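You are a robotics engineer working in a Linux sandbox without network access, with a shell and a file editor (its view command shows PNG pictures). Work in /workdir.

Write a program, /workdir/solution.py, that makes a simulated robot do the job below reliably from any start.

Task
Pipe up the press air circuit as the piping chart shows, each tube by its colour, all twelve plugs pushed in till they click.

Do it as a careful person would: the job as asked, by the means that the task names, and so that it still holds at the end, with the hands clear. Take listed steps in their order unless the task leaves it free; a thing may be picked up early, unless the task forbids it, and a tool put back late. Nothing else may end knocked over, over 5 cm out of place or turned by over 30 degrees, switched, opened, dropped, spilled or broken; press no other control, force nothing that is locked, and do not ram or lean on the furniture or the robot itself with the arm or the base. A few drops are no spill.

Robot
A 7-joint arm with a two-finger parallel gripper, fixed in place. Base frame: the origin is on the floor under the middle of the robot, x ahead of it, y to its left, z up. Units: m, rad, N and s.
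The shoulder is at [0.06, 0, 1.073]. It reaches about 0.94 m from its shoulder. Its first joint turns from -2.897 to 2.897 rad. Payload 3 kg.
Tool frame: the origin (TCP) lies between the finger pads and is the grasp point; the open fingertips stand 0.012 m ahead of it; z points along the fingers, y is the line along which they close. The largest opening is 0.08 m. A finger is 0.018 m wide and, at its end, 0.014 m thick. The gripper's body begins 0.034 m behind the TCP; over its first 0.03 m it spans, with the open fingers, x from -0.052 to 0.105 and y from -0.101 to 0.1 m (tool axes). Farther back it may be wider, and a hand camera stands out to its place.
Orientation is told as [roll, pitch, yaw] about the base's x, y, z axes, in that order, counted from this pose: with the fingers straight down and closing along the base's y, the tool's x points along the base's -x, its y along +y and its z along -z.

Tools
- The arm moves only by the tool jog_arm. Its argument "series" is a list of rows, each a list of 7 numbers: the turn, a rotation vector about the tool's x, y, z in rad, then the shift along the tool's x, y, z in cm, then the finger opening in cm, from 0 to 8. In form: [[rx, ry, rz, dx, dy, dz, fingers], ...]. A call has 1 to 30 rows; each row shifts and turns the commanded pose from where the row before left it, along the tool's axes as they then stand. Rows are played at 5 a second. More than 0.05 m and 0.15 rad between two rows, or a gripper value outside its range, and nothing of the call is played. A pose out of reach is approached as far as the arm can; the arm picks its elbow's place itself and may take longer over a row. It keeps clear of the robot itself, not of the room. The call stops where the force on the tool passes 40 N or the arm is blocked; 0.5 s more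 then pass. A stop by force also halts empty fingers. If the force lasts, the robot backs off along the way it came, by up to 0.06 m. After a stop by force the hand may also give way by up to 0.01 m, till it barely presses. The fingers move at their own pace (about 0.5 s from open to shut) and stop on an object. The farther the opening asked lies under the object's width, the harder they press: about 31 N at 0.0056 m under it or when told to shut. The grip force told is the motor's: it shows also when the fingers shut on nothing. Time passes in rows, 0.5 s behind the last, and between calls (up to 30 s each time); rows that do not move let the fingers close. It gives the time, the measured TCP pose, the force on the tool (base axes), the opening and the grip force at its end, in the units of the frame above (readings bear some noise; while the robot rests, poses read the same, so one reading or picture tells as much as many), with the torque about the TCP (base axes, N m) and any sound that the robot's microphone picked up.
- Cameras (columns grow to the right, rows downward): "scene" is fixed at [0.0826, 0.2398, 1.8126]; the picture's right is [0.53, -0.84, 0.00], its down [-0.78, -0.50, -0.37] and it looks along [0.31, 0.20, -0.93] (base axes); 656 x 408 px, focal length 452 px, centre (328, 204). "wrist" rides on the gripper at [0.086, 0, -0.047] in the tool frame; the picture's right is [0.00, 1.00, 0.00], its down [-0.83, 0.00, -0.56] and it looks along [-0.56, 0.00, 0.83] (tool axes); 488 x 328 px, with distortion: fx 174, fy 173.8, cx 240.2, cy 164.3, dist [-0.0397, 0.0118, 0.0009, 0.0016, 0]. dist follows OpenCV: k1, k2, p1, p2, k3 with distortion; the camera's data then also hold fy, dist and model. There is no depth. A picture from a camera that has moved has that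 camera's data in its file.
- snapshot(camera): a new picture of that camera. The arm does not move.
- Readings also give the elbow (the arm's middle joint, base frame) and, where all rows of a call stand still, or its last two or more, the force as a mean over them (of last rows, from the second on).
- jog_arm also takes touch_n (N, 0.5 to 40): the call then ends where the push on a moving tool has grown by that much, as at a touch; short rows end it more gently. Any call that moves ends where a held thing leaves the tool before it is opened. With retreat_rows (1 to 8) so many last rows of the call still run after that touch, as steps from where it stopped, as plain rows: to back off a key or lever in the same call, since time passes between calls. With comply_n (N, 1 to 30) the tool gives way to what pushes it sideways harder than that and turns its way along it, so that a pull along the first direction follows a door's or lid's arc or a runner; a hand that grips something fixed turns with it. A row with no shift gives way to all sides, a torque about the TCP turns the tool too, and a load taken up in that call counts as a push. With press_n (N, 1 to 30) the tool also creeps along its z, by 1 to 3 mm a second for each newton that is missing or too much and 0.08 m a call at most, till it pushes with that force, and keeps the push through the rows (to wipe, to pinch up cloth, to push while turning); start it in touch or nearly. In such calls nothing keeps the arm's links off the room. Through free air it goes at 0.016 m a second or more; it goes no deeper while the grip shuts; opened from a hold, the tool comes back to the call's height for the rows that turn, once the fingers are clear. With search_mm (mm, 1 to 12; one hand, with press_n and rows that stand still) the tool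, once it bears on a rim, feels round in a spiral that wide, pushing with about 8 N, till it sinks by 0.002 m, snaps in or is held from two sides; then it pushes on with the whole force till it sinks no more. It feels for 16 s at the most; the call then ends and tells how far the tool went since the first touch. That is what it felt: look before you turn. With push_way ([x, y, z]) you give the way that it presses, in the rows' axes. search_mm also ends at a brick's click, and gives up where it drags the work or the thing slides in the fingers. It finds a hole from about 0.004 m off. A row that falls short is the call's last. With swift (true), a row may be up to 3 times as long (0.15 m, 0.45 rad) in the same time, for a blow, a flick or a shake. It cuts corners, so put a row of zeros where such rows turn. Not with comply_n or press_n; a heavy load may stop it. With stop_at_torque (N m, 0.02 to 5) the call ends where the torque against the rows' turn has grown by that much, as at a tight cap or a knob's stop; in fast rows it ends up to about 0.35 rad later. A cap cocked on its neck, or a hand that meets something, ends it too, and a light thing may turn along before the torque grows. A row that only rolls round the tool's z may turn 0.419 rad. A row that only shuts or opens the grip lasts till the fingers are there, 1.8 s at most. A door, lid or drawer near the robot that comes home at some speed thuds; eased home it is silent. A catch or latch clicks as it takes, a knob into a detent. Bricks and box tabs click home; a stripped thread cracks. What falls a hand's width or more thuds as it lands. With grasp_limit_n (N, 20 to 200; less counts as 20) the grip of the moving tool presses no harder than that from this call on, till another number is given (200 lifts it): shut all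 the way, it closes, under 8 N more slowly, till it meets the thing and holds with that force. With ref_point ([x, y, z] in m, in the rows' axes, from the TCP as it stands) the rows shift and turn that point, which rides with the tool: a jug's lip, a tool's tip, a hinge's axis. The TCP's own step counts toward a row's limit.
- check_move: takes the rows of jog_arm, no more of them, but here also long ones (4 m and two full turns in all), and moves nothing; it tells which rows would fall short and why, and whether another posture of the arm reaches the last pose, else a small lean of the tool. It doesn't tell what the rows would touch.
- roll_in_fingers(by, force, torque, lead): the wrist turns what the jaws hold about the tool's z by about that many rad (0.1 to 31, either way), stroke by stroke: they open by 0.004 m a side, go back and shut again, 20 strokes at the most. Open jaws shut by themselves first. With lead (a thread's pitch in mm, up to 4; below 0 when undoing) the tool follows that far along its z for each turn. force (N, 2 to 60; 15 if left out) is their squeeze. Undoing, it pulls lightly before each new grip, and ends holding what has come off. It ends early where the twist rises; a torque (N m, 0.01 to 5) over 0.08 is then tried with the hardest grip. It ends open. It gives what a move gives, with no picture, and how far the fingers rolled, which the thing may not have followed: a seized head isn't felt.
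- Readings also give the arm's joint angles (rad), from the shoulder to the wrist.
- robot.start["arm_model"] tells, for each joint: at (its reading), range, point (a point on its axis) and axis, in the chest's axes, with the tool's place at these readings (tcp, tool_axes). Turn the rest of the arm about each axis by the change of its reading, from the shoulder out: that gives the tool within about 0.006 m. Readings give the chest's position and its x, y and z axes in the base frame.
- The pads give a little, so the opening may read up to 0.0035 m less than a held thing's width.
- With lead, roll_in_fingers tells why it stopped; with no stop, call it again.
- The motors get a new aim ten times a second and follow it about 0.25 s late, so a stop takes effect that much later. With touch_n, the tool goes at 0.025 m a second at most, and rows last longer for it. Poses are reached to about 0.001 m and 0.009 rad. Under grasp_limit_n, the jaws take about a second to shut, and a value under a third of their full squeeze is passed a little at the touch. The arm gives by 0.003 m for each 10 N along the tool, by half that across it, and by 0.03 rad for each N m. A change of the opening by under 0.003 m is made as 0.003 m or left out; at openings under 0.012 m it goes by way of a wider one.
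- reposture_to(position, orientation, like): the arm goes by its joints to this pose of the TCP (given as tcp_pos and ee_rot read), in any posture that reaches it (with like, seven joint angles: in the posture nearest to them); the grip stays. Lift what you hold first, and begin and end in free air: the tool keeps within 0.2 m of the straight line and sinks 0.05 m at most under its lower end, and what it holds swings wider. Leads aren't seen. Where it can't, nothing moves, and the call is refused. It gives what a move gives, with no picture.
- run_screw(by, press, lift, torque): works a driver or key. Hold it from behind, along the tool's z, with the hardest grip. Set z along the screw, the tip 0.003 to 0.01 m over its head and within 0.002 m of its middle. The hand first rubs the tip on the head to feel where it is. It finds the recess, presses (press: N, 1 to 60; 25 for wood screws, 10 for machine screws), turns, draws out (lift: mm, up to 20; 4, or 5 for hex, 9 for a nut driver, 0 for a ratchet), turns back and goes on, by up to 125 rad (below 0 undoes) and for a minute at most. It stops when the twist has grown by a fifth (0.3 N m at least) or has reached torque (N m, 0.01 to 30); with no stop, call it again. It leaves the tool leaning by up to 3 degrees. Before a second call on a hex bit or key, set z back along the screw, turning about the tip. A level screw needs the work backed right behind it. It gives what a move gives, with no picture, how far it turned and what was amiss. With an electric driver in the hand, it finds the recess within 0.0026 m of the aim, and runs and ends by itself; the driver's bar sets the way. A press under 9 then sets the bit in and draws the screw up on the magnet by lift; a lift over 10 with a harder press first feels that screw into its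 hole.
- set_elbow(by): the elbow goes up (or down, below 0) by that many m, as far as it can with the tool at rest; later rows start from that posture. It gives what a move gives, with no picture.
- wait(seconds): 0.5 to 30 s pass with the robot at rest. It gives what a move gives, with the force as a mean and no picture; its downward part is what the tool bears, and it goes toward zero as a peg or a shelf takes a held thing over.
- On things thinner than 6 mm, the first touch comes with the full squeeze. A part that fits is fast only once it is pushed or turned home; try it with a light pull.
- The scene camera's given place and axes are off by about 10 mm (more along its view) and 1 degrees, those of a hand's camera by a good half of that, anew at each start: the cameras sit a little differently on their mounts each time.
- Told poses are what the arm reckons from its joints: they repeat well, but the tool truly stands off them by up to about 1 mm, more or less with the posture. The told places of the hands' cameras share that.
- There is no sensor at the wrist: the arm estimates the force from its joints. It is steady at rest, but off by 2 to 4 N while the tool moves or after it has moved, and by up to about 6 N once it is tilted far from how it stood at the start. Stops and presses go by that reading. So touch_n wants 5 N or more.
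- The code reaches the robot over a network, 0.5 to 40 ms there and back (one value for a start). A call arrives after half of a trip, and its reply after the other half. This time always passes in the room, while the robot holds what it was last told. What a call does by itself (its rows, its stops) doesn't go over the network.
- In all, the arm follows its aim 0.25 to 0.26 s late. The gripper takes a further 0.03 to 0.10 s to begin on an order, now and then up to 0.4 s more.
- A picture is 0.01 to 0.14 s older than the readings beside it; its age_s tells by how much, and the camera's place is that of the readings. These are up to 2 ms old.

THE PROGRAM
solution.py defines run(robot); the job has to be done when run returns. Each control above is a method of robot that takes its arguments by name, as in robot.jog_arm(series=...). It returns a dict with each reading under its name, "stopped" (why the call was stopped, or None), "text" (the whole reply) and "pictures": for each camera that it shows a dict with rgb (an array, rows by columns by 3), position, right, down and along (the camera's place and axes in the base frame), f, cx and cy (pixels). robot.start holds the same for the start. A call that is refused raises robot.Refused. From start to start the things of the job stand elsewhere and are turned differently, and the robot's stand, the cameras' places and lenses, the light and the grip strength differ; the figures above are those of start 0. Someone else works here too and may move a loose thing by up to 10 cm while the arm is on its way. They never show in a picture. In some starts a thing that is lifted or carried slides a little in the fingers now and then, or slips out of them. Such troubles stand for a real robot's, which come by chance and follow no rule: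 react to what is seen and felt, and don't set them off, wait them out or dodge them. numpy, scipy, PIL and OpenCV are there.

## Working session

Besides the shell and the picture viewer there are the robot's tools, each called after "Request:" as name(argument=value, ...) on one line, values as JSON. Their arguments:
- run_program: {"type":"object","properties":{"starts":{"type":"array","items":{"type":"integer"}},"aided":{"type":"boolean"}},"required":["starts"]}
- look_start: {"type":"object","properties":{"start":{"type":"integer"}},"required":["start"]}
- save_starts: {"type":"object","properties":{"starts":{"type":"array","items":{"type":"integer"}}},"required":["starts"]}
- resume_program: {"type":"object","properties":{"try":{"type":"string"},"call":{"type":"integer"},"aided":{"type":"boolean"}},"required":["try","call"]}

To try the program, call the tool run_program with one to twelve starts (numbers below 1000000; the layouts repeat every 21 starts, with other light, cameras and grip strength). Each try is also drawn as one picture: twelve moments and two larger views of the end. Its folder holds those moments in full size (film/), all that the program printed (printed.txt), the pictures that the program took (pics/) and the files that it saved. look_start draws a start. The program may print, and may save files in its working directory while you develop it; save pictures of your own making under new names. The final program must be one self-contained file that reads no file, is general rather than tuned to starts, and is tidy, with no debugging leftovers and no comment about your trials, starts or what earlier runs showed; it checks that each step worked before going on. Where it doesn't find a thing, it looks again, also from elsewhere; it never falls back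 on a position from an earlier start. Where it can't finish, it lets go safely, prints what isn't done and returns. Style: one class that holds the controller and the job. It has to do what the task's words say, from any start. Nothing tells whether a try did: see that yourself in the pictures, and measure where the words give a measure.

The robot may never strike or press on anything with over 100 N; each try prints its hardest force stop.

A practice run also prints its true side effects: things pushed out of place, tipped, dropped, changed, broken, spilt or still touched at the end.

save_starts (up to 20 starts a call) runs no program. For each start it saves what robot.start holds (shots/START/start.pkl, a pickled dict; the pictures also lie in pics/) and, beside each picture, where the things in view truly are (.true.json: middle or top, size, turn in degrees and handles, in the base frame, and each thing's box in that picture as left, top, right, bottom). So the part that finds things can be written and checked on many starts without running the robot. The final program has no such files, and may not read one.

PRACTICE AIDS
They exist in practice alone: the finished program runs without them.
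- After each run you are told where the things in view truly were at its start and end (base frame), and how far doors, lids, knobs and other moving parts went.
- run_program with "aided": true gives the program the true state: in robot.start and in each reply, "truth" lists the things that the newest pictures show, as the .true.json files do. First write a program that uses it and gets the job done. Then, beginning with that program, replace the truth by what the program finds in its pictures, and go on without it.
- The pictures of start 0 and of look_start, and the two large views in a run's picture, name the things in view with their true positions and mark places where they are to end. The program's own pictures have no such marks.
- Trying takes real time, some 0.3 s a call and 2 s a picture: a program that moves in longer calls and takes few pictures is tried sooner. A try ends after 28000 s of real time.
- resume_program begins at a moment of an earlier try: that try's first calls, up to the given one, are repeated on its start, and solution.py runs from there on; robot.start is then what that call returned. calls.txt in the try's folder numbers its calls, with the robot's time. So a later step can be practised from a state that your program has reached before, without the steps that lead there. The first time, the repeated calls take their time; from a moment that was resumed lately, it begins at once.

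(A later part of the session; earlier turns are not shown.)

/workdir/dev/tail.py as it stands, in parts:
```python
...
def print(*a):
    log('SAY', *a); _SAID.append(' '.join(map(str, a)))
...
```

View /workdir/v/a.png

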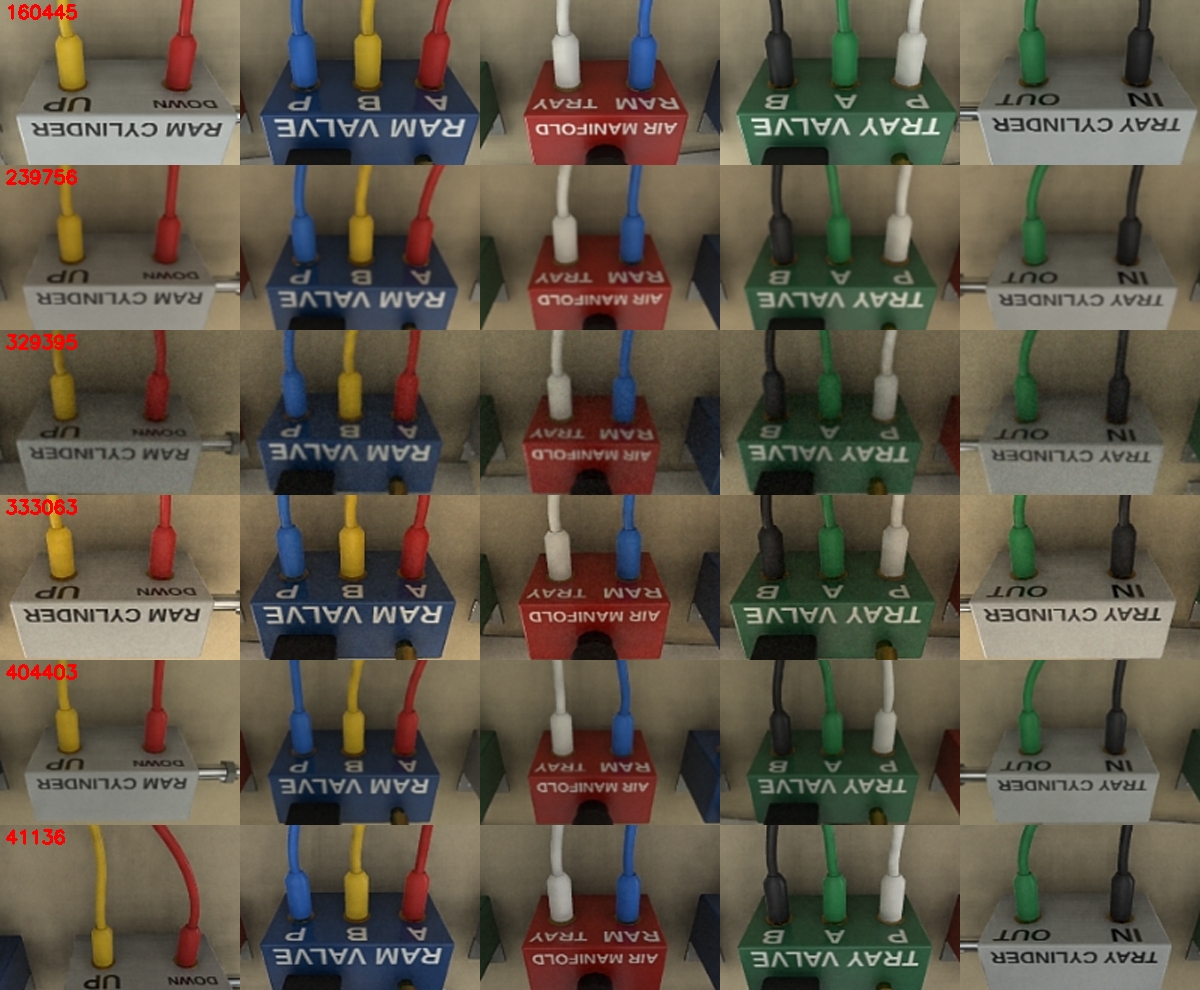

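View /workdir/v/b.png

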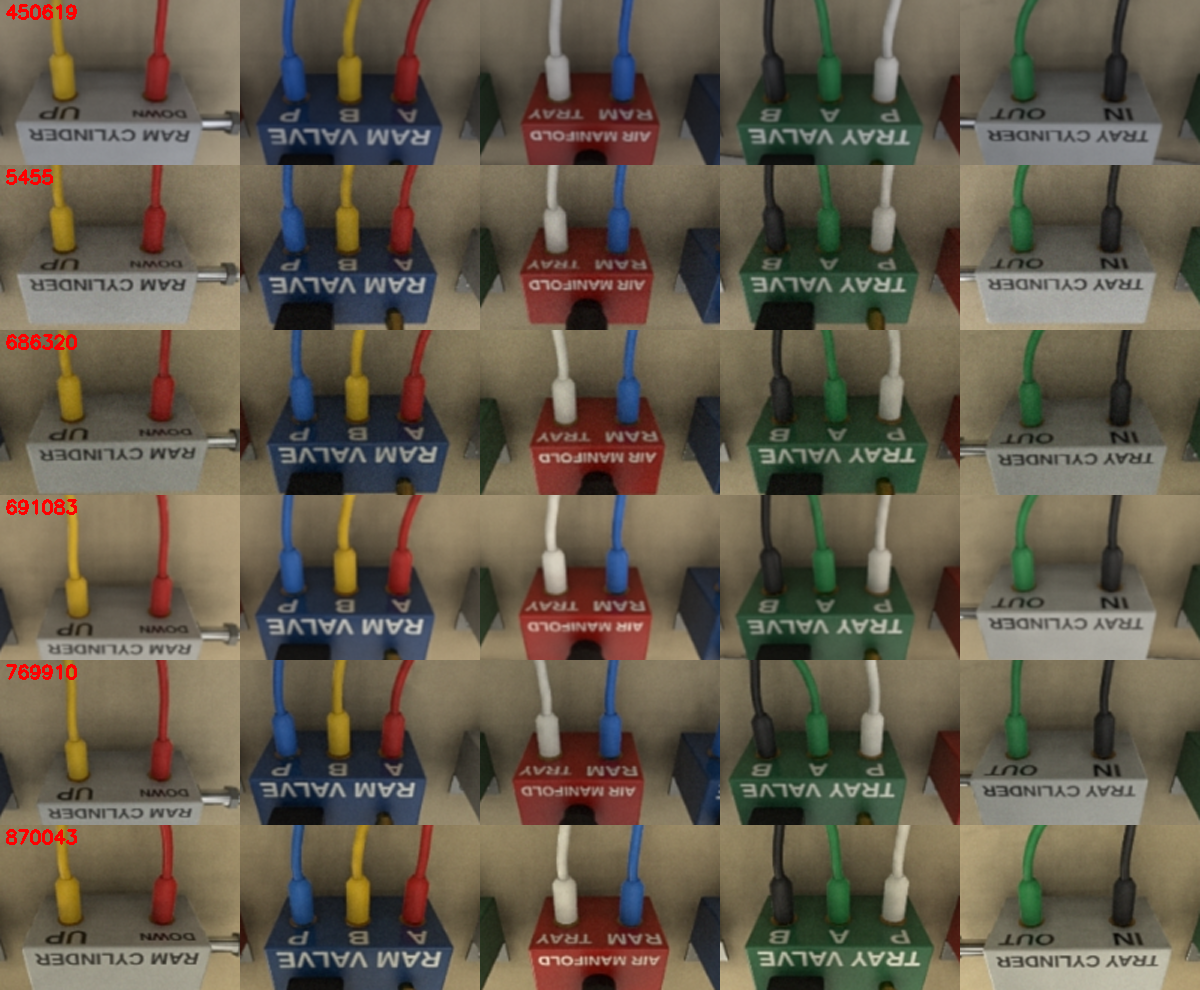

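```bash
cd /workdir && cat > dev/durs.py <<'E'
import sys
rows=[l.split() for l in open(f'runs/{sys.argv[1]}/calls.txt')]
t=0; line=''
for r in rows:
    d=float(r[1])-t; t=float(r[1])
    if r[3]=='snapshot':
        if len(line)>40: print(line); line=''
        line+=f' [S{r[0]}]'
    else: line+=f' {d:.1f}' if r[3]=='jog_arm' else f' {r[3]}'
print(line)
E
python dev/durs.py 045_start450619; echo; python dev/durs.py 045_start41136
```

```text
 2.4 [S2] [S3] 2.5 [S5] 2.4 [S7] 3.5 [S9] 2.7
 [S11] 2.1 [S13] 2.4 [S15] 2.1 [S17] 2.5 [S19] 3.3
 [S21] 2.3 [S23] 4.1 [S25] 3.8 reposture_to 2.5
 [S29] 2.6 [S31] 2.5 [S33] 6.3 [S35] 1.4 [S37] 1.9 2.5 1.3 7.1 2.5 1.5 1.1 0.8 1.5 1.1 0.7 0.8 0.7 0.7 0.7 0.7 0.8 0.7 0.7 1.3 1.2 1.9
 [S60] 2.3 [S62] 2.6 [S64] 2.5 [S66] 6.9 [S68] 1.3
 [S70] 1.9 2.5 1.4 5.7 1.5 1.1 0.8 1.5 1.1 0.7 0.7 0.8 0.7 0.7 0.7 1.9 0.7 2.0 0.7 1.7 1.2 2.4 reposture_to 3.1
 [S95] 2.6 [S97] 2.5 [S99] 6.3 [S101] 1.5
 [S103] 2.0 2.5 1.3 6.6 2.3 1.5 1.1 0.7 1.6 1.1 0.7 0.7 0.8 0.7 0.7 0.7 0.7 0.8 0.7 0.7 1.7 1.2 2.1
 [S127] 1.9 [S129] 2.6 [S131] 2.5 [S133] 4.8
 [S135] 1.4 [S137] 1.4 2.5 1.3 1.7 2.6 1.3 1.1 3.3
 [S146] 1.9 [S148] 2.5 [S150] 2.6 [S152] 6.0
 [S154] 1.4 [S156] 1.9 2.5 1.3 4.9 1.6 1.1 0.7 1.5 1.1 0.8 0.7 0.7 0.7 0.7 0.8 0.7 0.7 1.7 1.2 2.9
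 [S177] 2.5 [S179] 2.6 [S181] 5.5 [S183] 1.4
 [S185] 1.9 2.5 0.6 1.1 1.9 5.1 [S192] 2.6
 [S194] 2.5 [S196] 6.0 [S198] 1.4 [S200] 2.0 2.5 1.4 6.5 1.5 1.5 1.1 0.8 1.5 1.1 0.7 0.7 0.8 0.7 0.7 0.7 0.7 0.8 1.9 0.7 1.3 1.1 2.2
 [S224] 1.9 [S226] 2.5 [S228] 2.5 [S230] 6.4
 [S232] 1.3 [S234] 1.8 2.5 1.3 5.4 1.5 1.1 0.7 1.6 1.1 0.7 0.7 0.7 0.8 0.7 0.7 0.7 0.7 0.7 1.4 1.1 2.7
 [S256] 2.5 [S258] 2.5 [S260] 4.9 [S262] 1.3
 [S264] 1.9 2.5 1.3 6.7 3.3 1.5 1.1 0.7 1.6 1.1 1.5 1.1 1.5 1.2 0.7 0.7 0.7 0.7 0.8 0.7 0.7 1.9 1.9 0.8 1.7 1.1 2.1
 [S292] 2.6 [S294] 2.5 [S296] 2.5 [S298] 6.9
 [S300] 1.3 [S302] 1.8 2.3 1.3 5.9 1.6 1.1 0.7 0.7 1.6 1.1 0.7 0.7 0.7 0.8 0.7 0.7 0.7 0.7 0.7 0.8 1.1 1.1 2.7
 [S326] 2.5 [S328] 2.5 [S330] 5.7 [S332] 1.3
 [S334] 2.1 2.3 1.4 6.5 3.5 1.5 1.2 0.7 0.7 1.5 1.1 0.7 0.8 0.7 0.7 0.7 0.7 0.8 0.7 0.7 1.7 1.2 1.9
 [S358] 2.1 [S360] 2.5 [S362] 2.5 [S364] 6.4
 [S366] 1.3 [S368] 2.1 2.3 1.3 5.5 1.5 1.2 0.7 0.7 1.5 1.1 0.8 0.7 0.7 0.7 0.7 0.8 0.7 0.7 1.9 0.7 1.4 1.2 2.8
 [S392] 2.5 [S394] 2.5 [S396] 5.9 [S398] 1.3
 [S400] 2.0 2.3 1.3 6.5 3.6 1.5 1.1 0.7 1.5 1.2 0.7 0.7 0.7 0.7 0.8 0.7 0.7 0.7 0.7 0.8 0.7 0.7 1.3 1.2 2.1
 [S426] 2.3 [S428] 2.6 [S430] 2.5 [S432] 6.4
 [S434] 1.3 [S436] 1.9 2.5 1.4 5.3 1.5 1.1 0.7 1.5 1.2 0.7 0.7 0.7 0.7 0.8 0.7 0.7 1.9 0.8 1.5 1.1 2.1
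 [S458] 2.0 [S460] 1.9 [S462] 1.7 [S464] 2.0
 [S466] 3.1

 3.2 [S2] [S3] 2.5 [S5] 2.4 [S7] 3.7 [S9] 2.5
 [S11] 1.9 [S13] 2.1 [S15] 2.1 [S17] 2.5 [S19] 3.3
 [S21] 2.3 [S23] 4.0 [S25] 3.7 [S27] 2.5 [S29] 2.6
 [S31] 3.6 1.3 4.5 4.1 1.3 2.7 [S38] 2.6 [S40] 2.5
 [S42] 4.6 1.3 2.5 2.3 1.5 2.7 [S49] 2.5 [S51] 2.6
 [S53] 5.6 [S55] 1.3 [S57] 2.0 2.8 1.3 6.5 1.7 1.5 1.2 0.7 0.7 1.5 1.1 1.5 1.1 1.6 1.1 1.5 1.1 0.7 0.7 0.7 0.7 0.8 0.7 0.7 1.9 1.9 1.9 0.7 1.6 1.1 1.9
 [S89] 2.4 [S91] 2.5 [S93] 2.5 [S95] 7.1 [S97] 1.3
 [S99] 2.1 2.5 1.3 5.7 1.5 1.2 0.7 0.7 1.5 1.1 1.5 1.1 1.6 1.1 0.7 0.7 0.7 0.7 0.7 0.8 0.7 0.7 1.9 0.7 1.3 1.1 2.9
 [S127] 2.6 [S129] 2.5 [S131] 6.0 [S133] 2.0
 [S135] 2.5 2.5 1.3 6.6 4.9 1.5 1.2 0.7 1.5 1.1 0.7 0.7 0.7 0.7 0.8 0.7 0.7 0.7 0.7 1.9 0.7 1.4 1.1 2.1
 [S160] 2.5 [S162] 2.6 [S164] 2.5 [S166] 7.2
 [S168] 1.3 [S170] 1.9 2.4 1.3 5.3 1.5 1.1 0.7 1.5 1.2 1.5 1.1 1.5 1.1 0.7 0.7 0.8 0.7 0.7 0.7 0.7 1.9 1.9 1.9 2.0 1.9 1.3 0.7 1.3 1.3 2.7
 [S201] 2.5 [S203] 2.6 [S205] 5.2 [S207] 1.3
 [S209] 1.7 2.5 1.3 6.6 3.9 1.5 1.1 0.7 0.7 1.5 1.2 0.7 0.7 0.7 0.7 0.7 0.7 0.7 0.7 0.8 1.1 1.1 2.1
 [S233] 1.9 [S235] 2.5 [S237] 2.5 [S239] 6.5
 [S241] 1.3 [S243] 2.0 2.6 1.3 5.3 1.5 1.1 0.7 1.5 1.2 1.5 1.1 1.5 1.1 1.5 1.1 1.6 1.1 1.5 1.1 1.5 1.1 0.7 0.8 0.7 0.7 0.7 0.7 0.7 0.7 0.7 0.7 1.4 1.3 2.7
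 [S278] 2.7 [S280] 2.5 [S282] 6.2 [S284] 1.3
 [S286] 1.8 2.5 1.3 6.7 1.9 1.5 1.1 0.8 0.7 1.5 1.1 0.7 0.7 0.7 0.8 0.7 0.7 0.7 0.7 0.7 0.7 0.8 0.7 1.7 1.1 2.1
 [S313] 2.0 [S315] 2.5 [S317] 2.5 [S319] 6.6
 [S321] 1.4 [S323] 1.8 2.5 1.4 5.3 1.5 1.1 0.7 1.5 1.2 1.5 1.1 0.7 0.7 0.7 0.7 0.7 0.8 0.7 0.7 0.7 1.7 1.1 2.4
 [S347] 2.5 [S349] 2.5 [S351] 5.1 [S353] 1.4
 [S355] 2.1 2.3 1.3 6.5 4.2 1.5 1.1 0.7 0.7 1.5 1.1 0.7 0.7 0.8 0.7 0.7 0.7 0.7 0.7 0.7 1.6 1.1 2.1
 [S379] 2.4 [S381] 2.5 [S383] 2.5 [S385] 6.7
 [S387] 1.3 [S389] 1.9 2.3 1.4 5.4 1.5 1.2 0.7 0.7 0.7 0.7 0.7 0.7 1.5 1.4 1.5 0.9 1.5 1.1 1.5 1.1 1.5 1.2 1.5 1.1 1.5 1.1 1.5 1.1 0.8 0.7 0.7 0.7 0.8 0.7 0.7 1.9 2.0 0.7 1.1 1.5 1.3 0.7 0.7 0.8 0.7 0.7 0.7 0.7 0.7 1.9 0.7 2.0 0.7 2.6 1.1 2.3
 [S446] 2.5 [S448] 2.5 [S450] 4.8 [S452] 1.3
 [S454] 1.4 2.5 1.3 5.0 2.5 1.3 1.1 4.1 [S463] 2.6
 [S465] 2.5 [S467] 5.7 [S469] 1.5 [S471] 2.0 2.5 1.3 6.5 3.9 1.5 1.2 0.7 1.5 1.1 1.5 1.1 0.7 0.8 0.7 0.7 0.7 0.7 0.7 1.9 1.9 0.8 0.7 1.7 1.1 2.1
 [S498] 2.2 [S500] 2.5 [S502] 2.6 [S504] 6.4
 [S506] 1.3 [S508] 2.0 2.5 1.5 5.3 1.5 1.1 0.7 1.6 1.1 1.5 1.1 1.5 1.1 1.5 1.2 1.5 1.1 1.5 1.1 1.5 1.2 1.5 1.2 1.5 1.1 1.5 1.1 1.5 1.1 1.5 1.2 1.5 1.1 1.5 1.1 1.5 1.1 1.6 1.1 0.7 0.7 0.7 0.7 0.7 0.7 0.8 1.9 1.9 1.9 1.9 0.7 1.3 1.1 2.3
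 [S563] 1.9 [S565] 1.8 [S567] 2.1 [S569] 2.0
 [S571] 3.1
```

```bash
cd /workdir && cmp solution.py main.py && cp main.py dev/final_045.py && cat > solution.py <<'E'
def run(robot):
    print(robot.start.get("stopped"), "|", robot.start["text"][:900])
    robot.snapshot(camera="wrist")
E
```

```text
(no output)
```

Request:
resume_program(try="045_start450619", call=188)

```text
start 450619: the program ran to its end; ended at 280 s after 1 calls; force stops 1, the hardest at 47 N; side effects: none; picture: runs/046_start450619/film.png
truly, at the start (base frame, m): yellow air tube middle [0.482, 0.428, 0.744]; yellow plug middle [0.52, 0.577, 0.747], turned 165.0 degrees; yellow plug middle [0.444, 0.279, 0.747], turned -14.0 degrees; blue air tube middle [0.409, 0.323, 0.744]; blue plug middle [0.439, 0.474, 0.747], turned -11.0 degrees; blue plug middle [0.379, 0.173, 0.747], turned 168.0 degrees; red air tube middle [0.507, 0.264, 0.744]; red plug middle [0.553, 0.41, 0.747], turned 162.0 degrees; red plug middle [0.46, 0.118, 0.747], turned -17.0 degrees; green air tube middle [0.402, -0.135, 0.744]; green plug middle [0.394, 0.019, 0.747], turned 3.0 degrees; green plug middle [0.409, -0.288, 0.747], turned -178.0 degrees; black air tube middle [0.567, -0.214, 0.744]; black plug middle [0.553, -0.061, 0.747], turned 7.0 degrees; black plug middle [0.576, -0.367, 0.747], turned -179.0 degrees; white air tube middle [0.583, -0.067, 0.747]
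truly, at the end (base frame, m): yellow air tube middle [0.482, 0.428, 0.744]; yellow plug middle [0.52, 0.577, 0.747], turned 165.0 degrees; yellow plug middle [0.444, 0.279, 0.747], turned -14.0 degrees; blue air tube middle [0.409, 0.323, 0.744]; blue plug middle [0.439, 0.474, 0.747], turned -11.0 degrees; blue plug middle [0.379, 0.173, 0.747], turned 168.0 degrees; red air tube middle [0.506, 0.264, 0.744]; red plug middle [0.553, 0.41, 0.747], turned 162.0 degrees; red plug middle [0.459, 0.118, 0.747], turned -19.0 degrees; green air tube middle [0.402, -0.135, 0.744]; green plug middle [0.393, 0.019, 0.747], turned 3.0 degrees; black air tube middle [0.589, -0.101, 0.768]; black plug middle [0.67, -0.061, 0.776], turned -88.0 degrees; black plug middle [0.671, -0.15, 0.776], turned 164.0 degrees; white air tube middle [0.589, 0.054, 0.769]; white plug middle [0.671, 0.089, 0.776], turned -90.0 degrees
stopped in row 1: the force on the tool passed its limit at 47 N (the readings are from after the stop); the commanded pose is now the measured one | time_s: 280.3
tcp_pos: [0.3928, 0.0084, 0.755]
ee_rot: [0.0, -0.33, 1.621]
wrist_force: [-1.0, 1.7, -0.8]
mean force: [-3.36, 0.97, 4.93]
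ft_torque: [0.18, -0.13, -0.04]
gripper_width: 0.0225
gripper_force: 0.0
joint angles: [-0.562, 0.358, 0.56, 2.758, 0.935, 0.176, -2.581]
elbow: [0.232, -0.0571, 1.345]
joints allow a turn about the tool's z of: [4.887, -2.618]
chest position: [-0.0003, 0.0001, 1.0731]
chest axes: [[1.0, 0.0, 0.0003], [0.0, 1.0, -0.0002], [-0.0003, 0.0002, 1.0]]
stops so far: 1, the hardest at 47 N
stopped in row 1: the force on the tool passed its limit at 47 N (the readings are from after the stop); the commanded pose is now the measured one
```

Request:
resume_program(try="045_start41136", call=403)

```text
start 41136: the program ran to its end; ended at 581 s after 1 calls; force stops 1, the hardest at 43 N; side effects: yellow tube b is still touched; picture: runs/047_start41136/film.png
truly, at the start (base frame, m): yellow air tube middle [0.123, 0.554, 0.744]; yellow plug middle [0.015, 0.663, 0.747], turned -136.0 degrees; yellow plug middle [0.231, 0.445, 0.747], turned 45.0 degrees; blue air tube middle [0.192, 0.684, 0.744]; blue plug middle [0.059, 0.761, 0.747], turned 60.0 degrees; blue plug middle [0.325, 0.608, 0.747], turned -121.0 degrees; red air tube middle [0.323, 0.725, 0.744]; red plug middle [0.227, 0.846, 0.747], turned -142.0 degrees; red plug middle [0.419, 0.605, 0.747], turned 39.0 degrees; green air tube middle [0.607, 0.226, 0.744]; green plug middle [0.549, 0.368, 0.747], turned 22.0 degrees; green plug middle [0.664, 0.083, 0.747], turned -159.0 degrees; black air tube middle [0.51, 0.292, 0.744]; black plug middle [0.41, 0.408, 0.747], turned 41.0 degrees; black plug middle [0.61, 0.176, 0.747], turned -140.0 degrees; white air tube middle [0.563, 0.402, 0.744]
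truly, at the end (base frame, m): yellow air tube middle [0.302, 0.671, 0.761]; yellow plug middle [0.407, 0.683, 0.776], turned -30.0 degrees; yellow plug middle [0.309, 0.765, 0.771], turned -165.0 degrees; blue air tube middle [0.399, 0.577, 0.768]; blue plug middle [0.488, 0.602, 0.776], turned -12.0 degrees; blue plug middle [0.432, 0.657, 0.776], turned -106.0 degrees; red air tube middle [0.278, 0.663, 0.744]; red plug middle [0.244, 0.812, 0.747], turned -170.0 degrees; red plug middle [0.321, 0.516, 0.747], turned -161.0 degrees; green air tube middle [0.612, 0.381, 0.773]; green plug middle [0.598, 0.492, 0.776], turned -51.0 degrees; green plug middle [0.728, 0.361, 0.776], turned -59.0 degrees; black air tube middle [0.595, 0.382, 0.767]; black plug middle [0.687, 0.403, 0.776], turned -24.0 degrees; black plug middle [0.623, 0.467, 0.776], turned 140.0 degrees; white air tube middle [0.484, 0.49, 0.769]
None | time_s: 581.1
tcp_pos: [0.3058, 0.761, 0.7787]
ee_rot: [-0.001, -0.312, 0.778]
wrist_force: [-20.9, -25.6, 1.6]
ft_torque: [-0.31, -0.01, -0.01]
gripper_width: 0.0126
gripper_force: 38.1
joint angles: [1.522, 1.129, -0.353, 1.204, 0.244, 0.586, 0.442]
elbow: [0.104, 0.317, 1.1381]
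joints allow a turn about the tool's z of: [1.92, -4.538]
chest position: [-0.0004, -0.0004, 1.0729]
chest axes: [[1.0, 0.0, 0.0005], [0.0, 1.0, 0.0007], [-0.0005, -0.0007, 1.0]]
stops so far: 1, the hardest at 43 N
```

```bash
cd /workdir && cp main.py solution.py && cmp solution.py runs/045_start41136/solution.py && echo restored
```

```text
restored
```

```bash
cd /workdir && cmp solution.py runs/045_start41136/solution.py && cmp main.py dev/final_045.py && echo intact && cat > solution.py <<'E'
def run(robot):
    print(robot.start.get("stopped"), "|", robot.start["text"][:900])
    robot.snapshot(camera="wrist")
E
```

```text
intact
```

Request:
resume_program(try="045_start41136", call=401)

```text
start 41136: the program ran to its end; ended at 578 s after 1 calls; force stops 1, the hardest at 43 N; side effects: yellow tube b is still touched; picture: runs/048_start41136/film.png
truly, at the start (base frame, m): yellow air tube middle [0.123, 0.554, 0.744]; yellow plug middle [0.015, 0.663, 0.747], turned -136.0 degrees; yellow plug middle [0.231, 0.445, 0.747], turned 45.0 degrees; blue air tube middle [0.192, 0.684, 0.744]; blue plug middle [0.059, 0.761, 0.747], turned 60.0 degrees; blue plug middle [0.325, 0.608, 0.747], turned -121.0 degrees; red air tube middle [0.323, 0.725, 0.744]; red plug middle [0.227, 0.846, 0.747], turned -142.0 degrees; red plug middle [0.419, 0.605, 0.747], turned 39.0 degrees; green air tube middle [0.607, 0.226, 0.744]; green plug middle [0.549, 0.368, 0.747], turned 22.0 degrees; green plug middle [0.664, 0.083, 0.747], turned -159.0 degrees; black air tube middle [0.51, 0.292, 0.744]; black plug middle [0.41, 0.408, 0.747], turned 41.0 degrees; black plug middle [0.61, 0.176, 0.747], turned -140.0 degrees; white air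 tube middle [0.563, 0.402, 0.744]
truly, at the end (base frame, m): yellow air tube middle [0.303, 0.673, 0.77]; yellow plug middle [0.407, 0.683, 0.776], turned -31.0 degrees; yellow plug middle [0.315, 0.768, 0.776], turned 130.0 degrees; blue air tube middle [0.399, 0.577, 0.768]; blue plug middle [0.488, 0.602, 0.776], turned -12.0 degrees; blue plug middle [0.432, 0.657, 0.776], turned -106.0 degrees; red air tube middle [0.278, 0.663, 0.744]; red plug middle [0.244, 0.812, 0.747], turned -170.0 degrees; red plug middle [0.321, 0.516, 0.747], turned -161.0 degrees; green air tube middle [0.612, 0.381, 0.773]; green plug middle [0.598, 0.492, 0.776], turned -51.0 degrees; green plug middle [0.728, 0.361, 0.776], turned -59.0 degrees; black air tube middle [0.595, 0.382, 0.767]; black plug middle [0.687, 0.403, 0.776], turned -24.0 degrees; black plug middle [0.623, 0.467, 0.776], turned 140.0 degrees; white air tube middle [0.484, 0.49, 0.769]
None | time_s: 578.2
tcp_pos: [0.3096, 0.7623, 0.7854]
ee_rot: [0.0, -0.328, 0.773]
wrist_force: [-2.5, -9.4, 1.6]
ft_torque: [-0.24, -0.16, -0.02]
gripper_width: 0.0126
gripper_force: 38.2
joint angles: [1.527, 1.119, -0.363, 1.215, 0.248, 0.576, 0.445]
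elbow: [0.103, 0.316, 1.1421]
joints allow a turn about the tool's z of: [1.92, -4.538]
chest position: [-0.0003, -0.0002, 1.0731]
chest axes: [[1.0, 0.0, 0.0001], [0.0, 1.0, 0.0003], [-0.0001, -0.0003, 1.0]]
stops so far: 1, the hardest at 43 N
```

```bash
cd /workdir && cp main.py solution.py && cmp solution.py runs/045_start41136/solution.py && echo restored
```

```text
restored
```

```bash
cd /workdir && cat > solution.py <<'E'
def run(robot):
    print(robot.start.get("stopped"), "|", robot.start["text"][:900])
    robot.snapshot(camera="wrist")
E
```

```text
(no output)
```

Request:
resume_program(try="045_start41136", call=196)

```text
start 41136: the program ran to its end; ended at 294 s after 1 calls; force stops 1, the hardest at 43 N; side effects: blue tube b is still touched; picture: runs/049_start41136/film.png
truly, at the start (base frame, m): yellow air tube middle [0.123, 0.554, 0.744]; yellow plug middle [0.015, 0.663, 0.747], turned -136.0 degrees; yellow plug middle [0.231, 0.445, 0.747], turned 45.0 degrees; blue air tube middle [0.192, 0.684, 0.744]; blue plug middle [0.059, 0.761, 0.747], turned 60.0 degrees; blue plug middle [0.325, 0.608, 0.747], turned -121.0 degrees; red air tube middle [0.323, 0.725, 0.744]; red plug middle [0.227, 0.846, 0.747], turned -142.0 degrees; red plug middle [0.419, 0.605, 0.747], turned 39.0 degrees; green air tube middle [0.607, 0.226, 0.744]; green plug middle [0.549, 0.368, 0.747], turned 22.0 degrees; green plug middle [0.664, 0.083, 0.747], turned -159.0 degrees; black air tube middle [0.51, 0.292, 0.744]; black plug middle [0.41, 0.408, 0.747], turned 41.0 degrees; black plug middle [0.61, 0.176, 0.747], turned -140.0 degrees; white air tube middle [0.563, 0.402, 0.744]
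truly, at the end (base frame, m): yellow air tube middle [0.123, 0.554, 0.744]; yellow plug middle [0.015, 0.663, 0.747], turned -135.0 degrees; blue air tube middle [0.399, 0.577, 0.768]; blue plug middle [0.488, 0.602, 0.776], turned -12.0 degrees; blue plug middle [0.432, 0.657, 0.776], turned -104.0 degrees; red air tube middle [0.278, 0.663, 0.744]; red plug middle [0.244, 0.812, 0.747], turned -169.0 degrees; red plug middle [0.322, 0.516, 0.747], turned 19.0 degrees; green air tube middle [0.607, 0.226, 0.744]; green plug middle [0.549, 0.368, 0.747], turned 22.0 degrees; green plug middle [0.664, 0.083, 0.747], turned -159.0 degrees; black air tube middle [0.509, 0.291, 0.744]; black plug middle [0.404, 0.404, 0.747], turned 45.0 degrees; black plug middle [0.61, 0.176, 0.747], turned -139.0 degrees; white air tube middle [0.484, 0.49, 0.769]; white plug middle [0.517, 0.572, 0.776], turned -46.0 degrees
stopped in row 5: the force on the tool passed its limit at 43 N (the readings are from after the stop); the commanded pose is now the measured one | time_s: 294.1
tcp_pos: [0.4298, 0.6533, 0.7839]
ee_rot: [-0.001, -0.305, 0.784]
wrist_force: [0.2, -0.5, 0.8]
ft_torque: [0.08, -0.17, 0.03]
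gripper_width: 0.0126
gripper_force: 38.2
joint angles: [1.222, 0.922, -0.18, 1.546, 0.103, 0.394, 0.26]
elbow: [0.177, 0.278, 1.1991]
joints allow a turn about the tool's z of: [2.269, -4.538]
chest position: [-0.0002, 0.0001, 1.0731]
chest axes: [[1.0, 0.0, 0.0], [0.0, 1.0, 0.0], [0.0, 0.0, 1.0]]
heard: snap
stops so far: 1, the hardest at 43 N
stopped in row 5: the force on the tool passed its limit at 43 N (the readings are from after the stop); the commanded pose is now the measured one
```

```bash
cd /workdir && cp main.py solution.py && cmp solution.py runs/045_start41136/solution.py && echo restored
```

```text
restored
```

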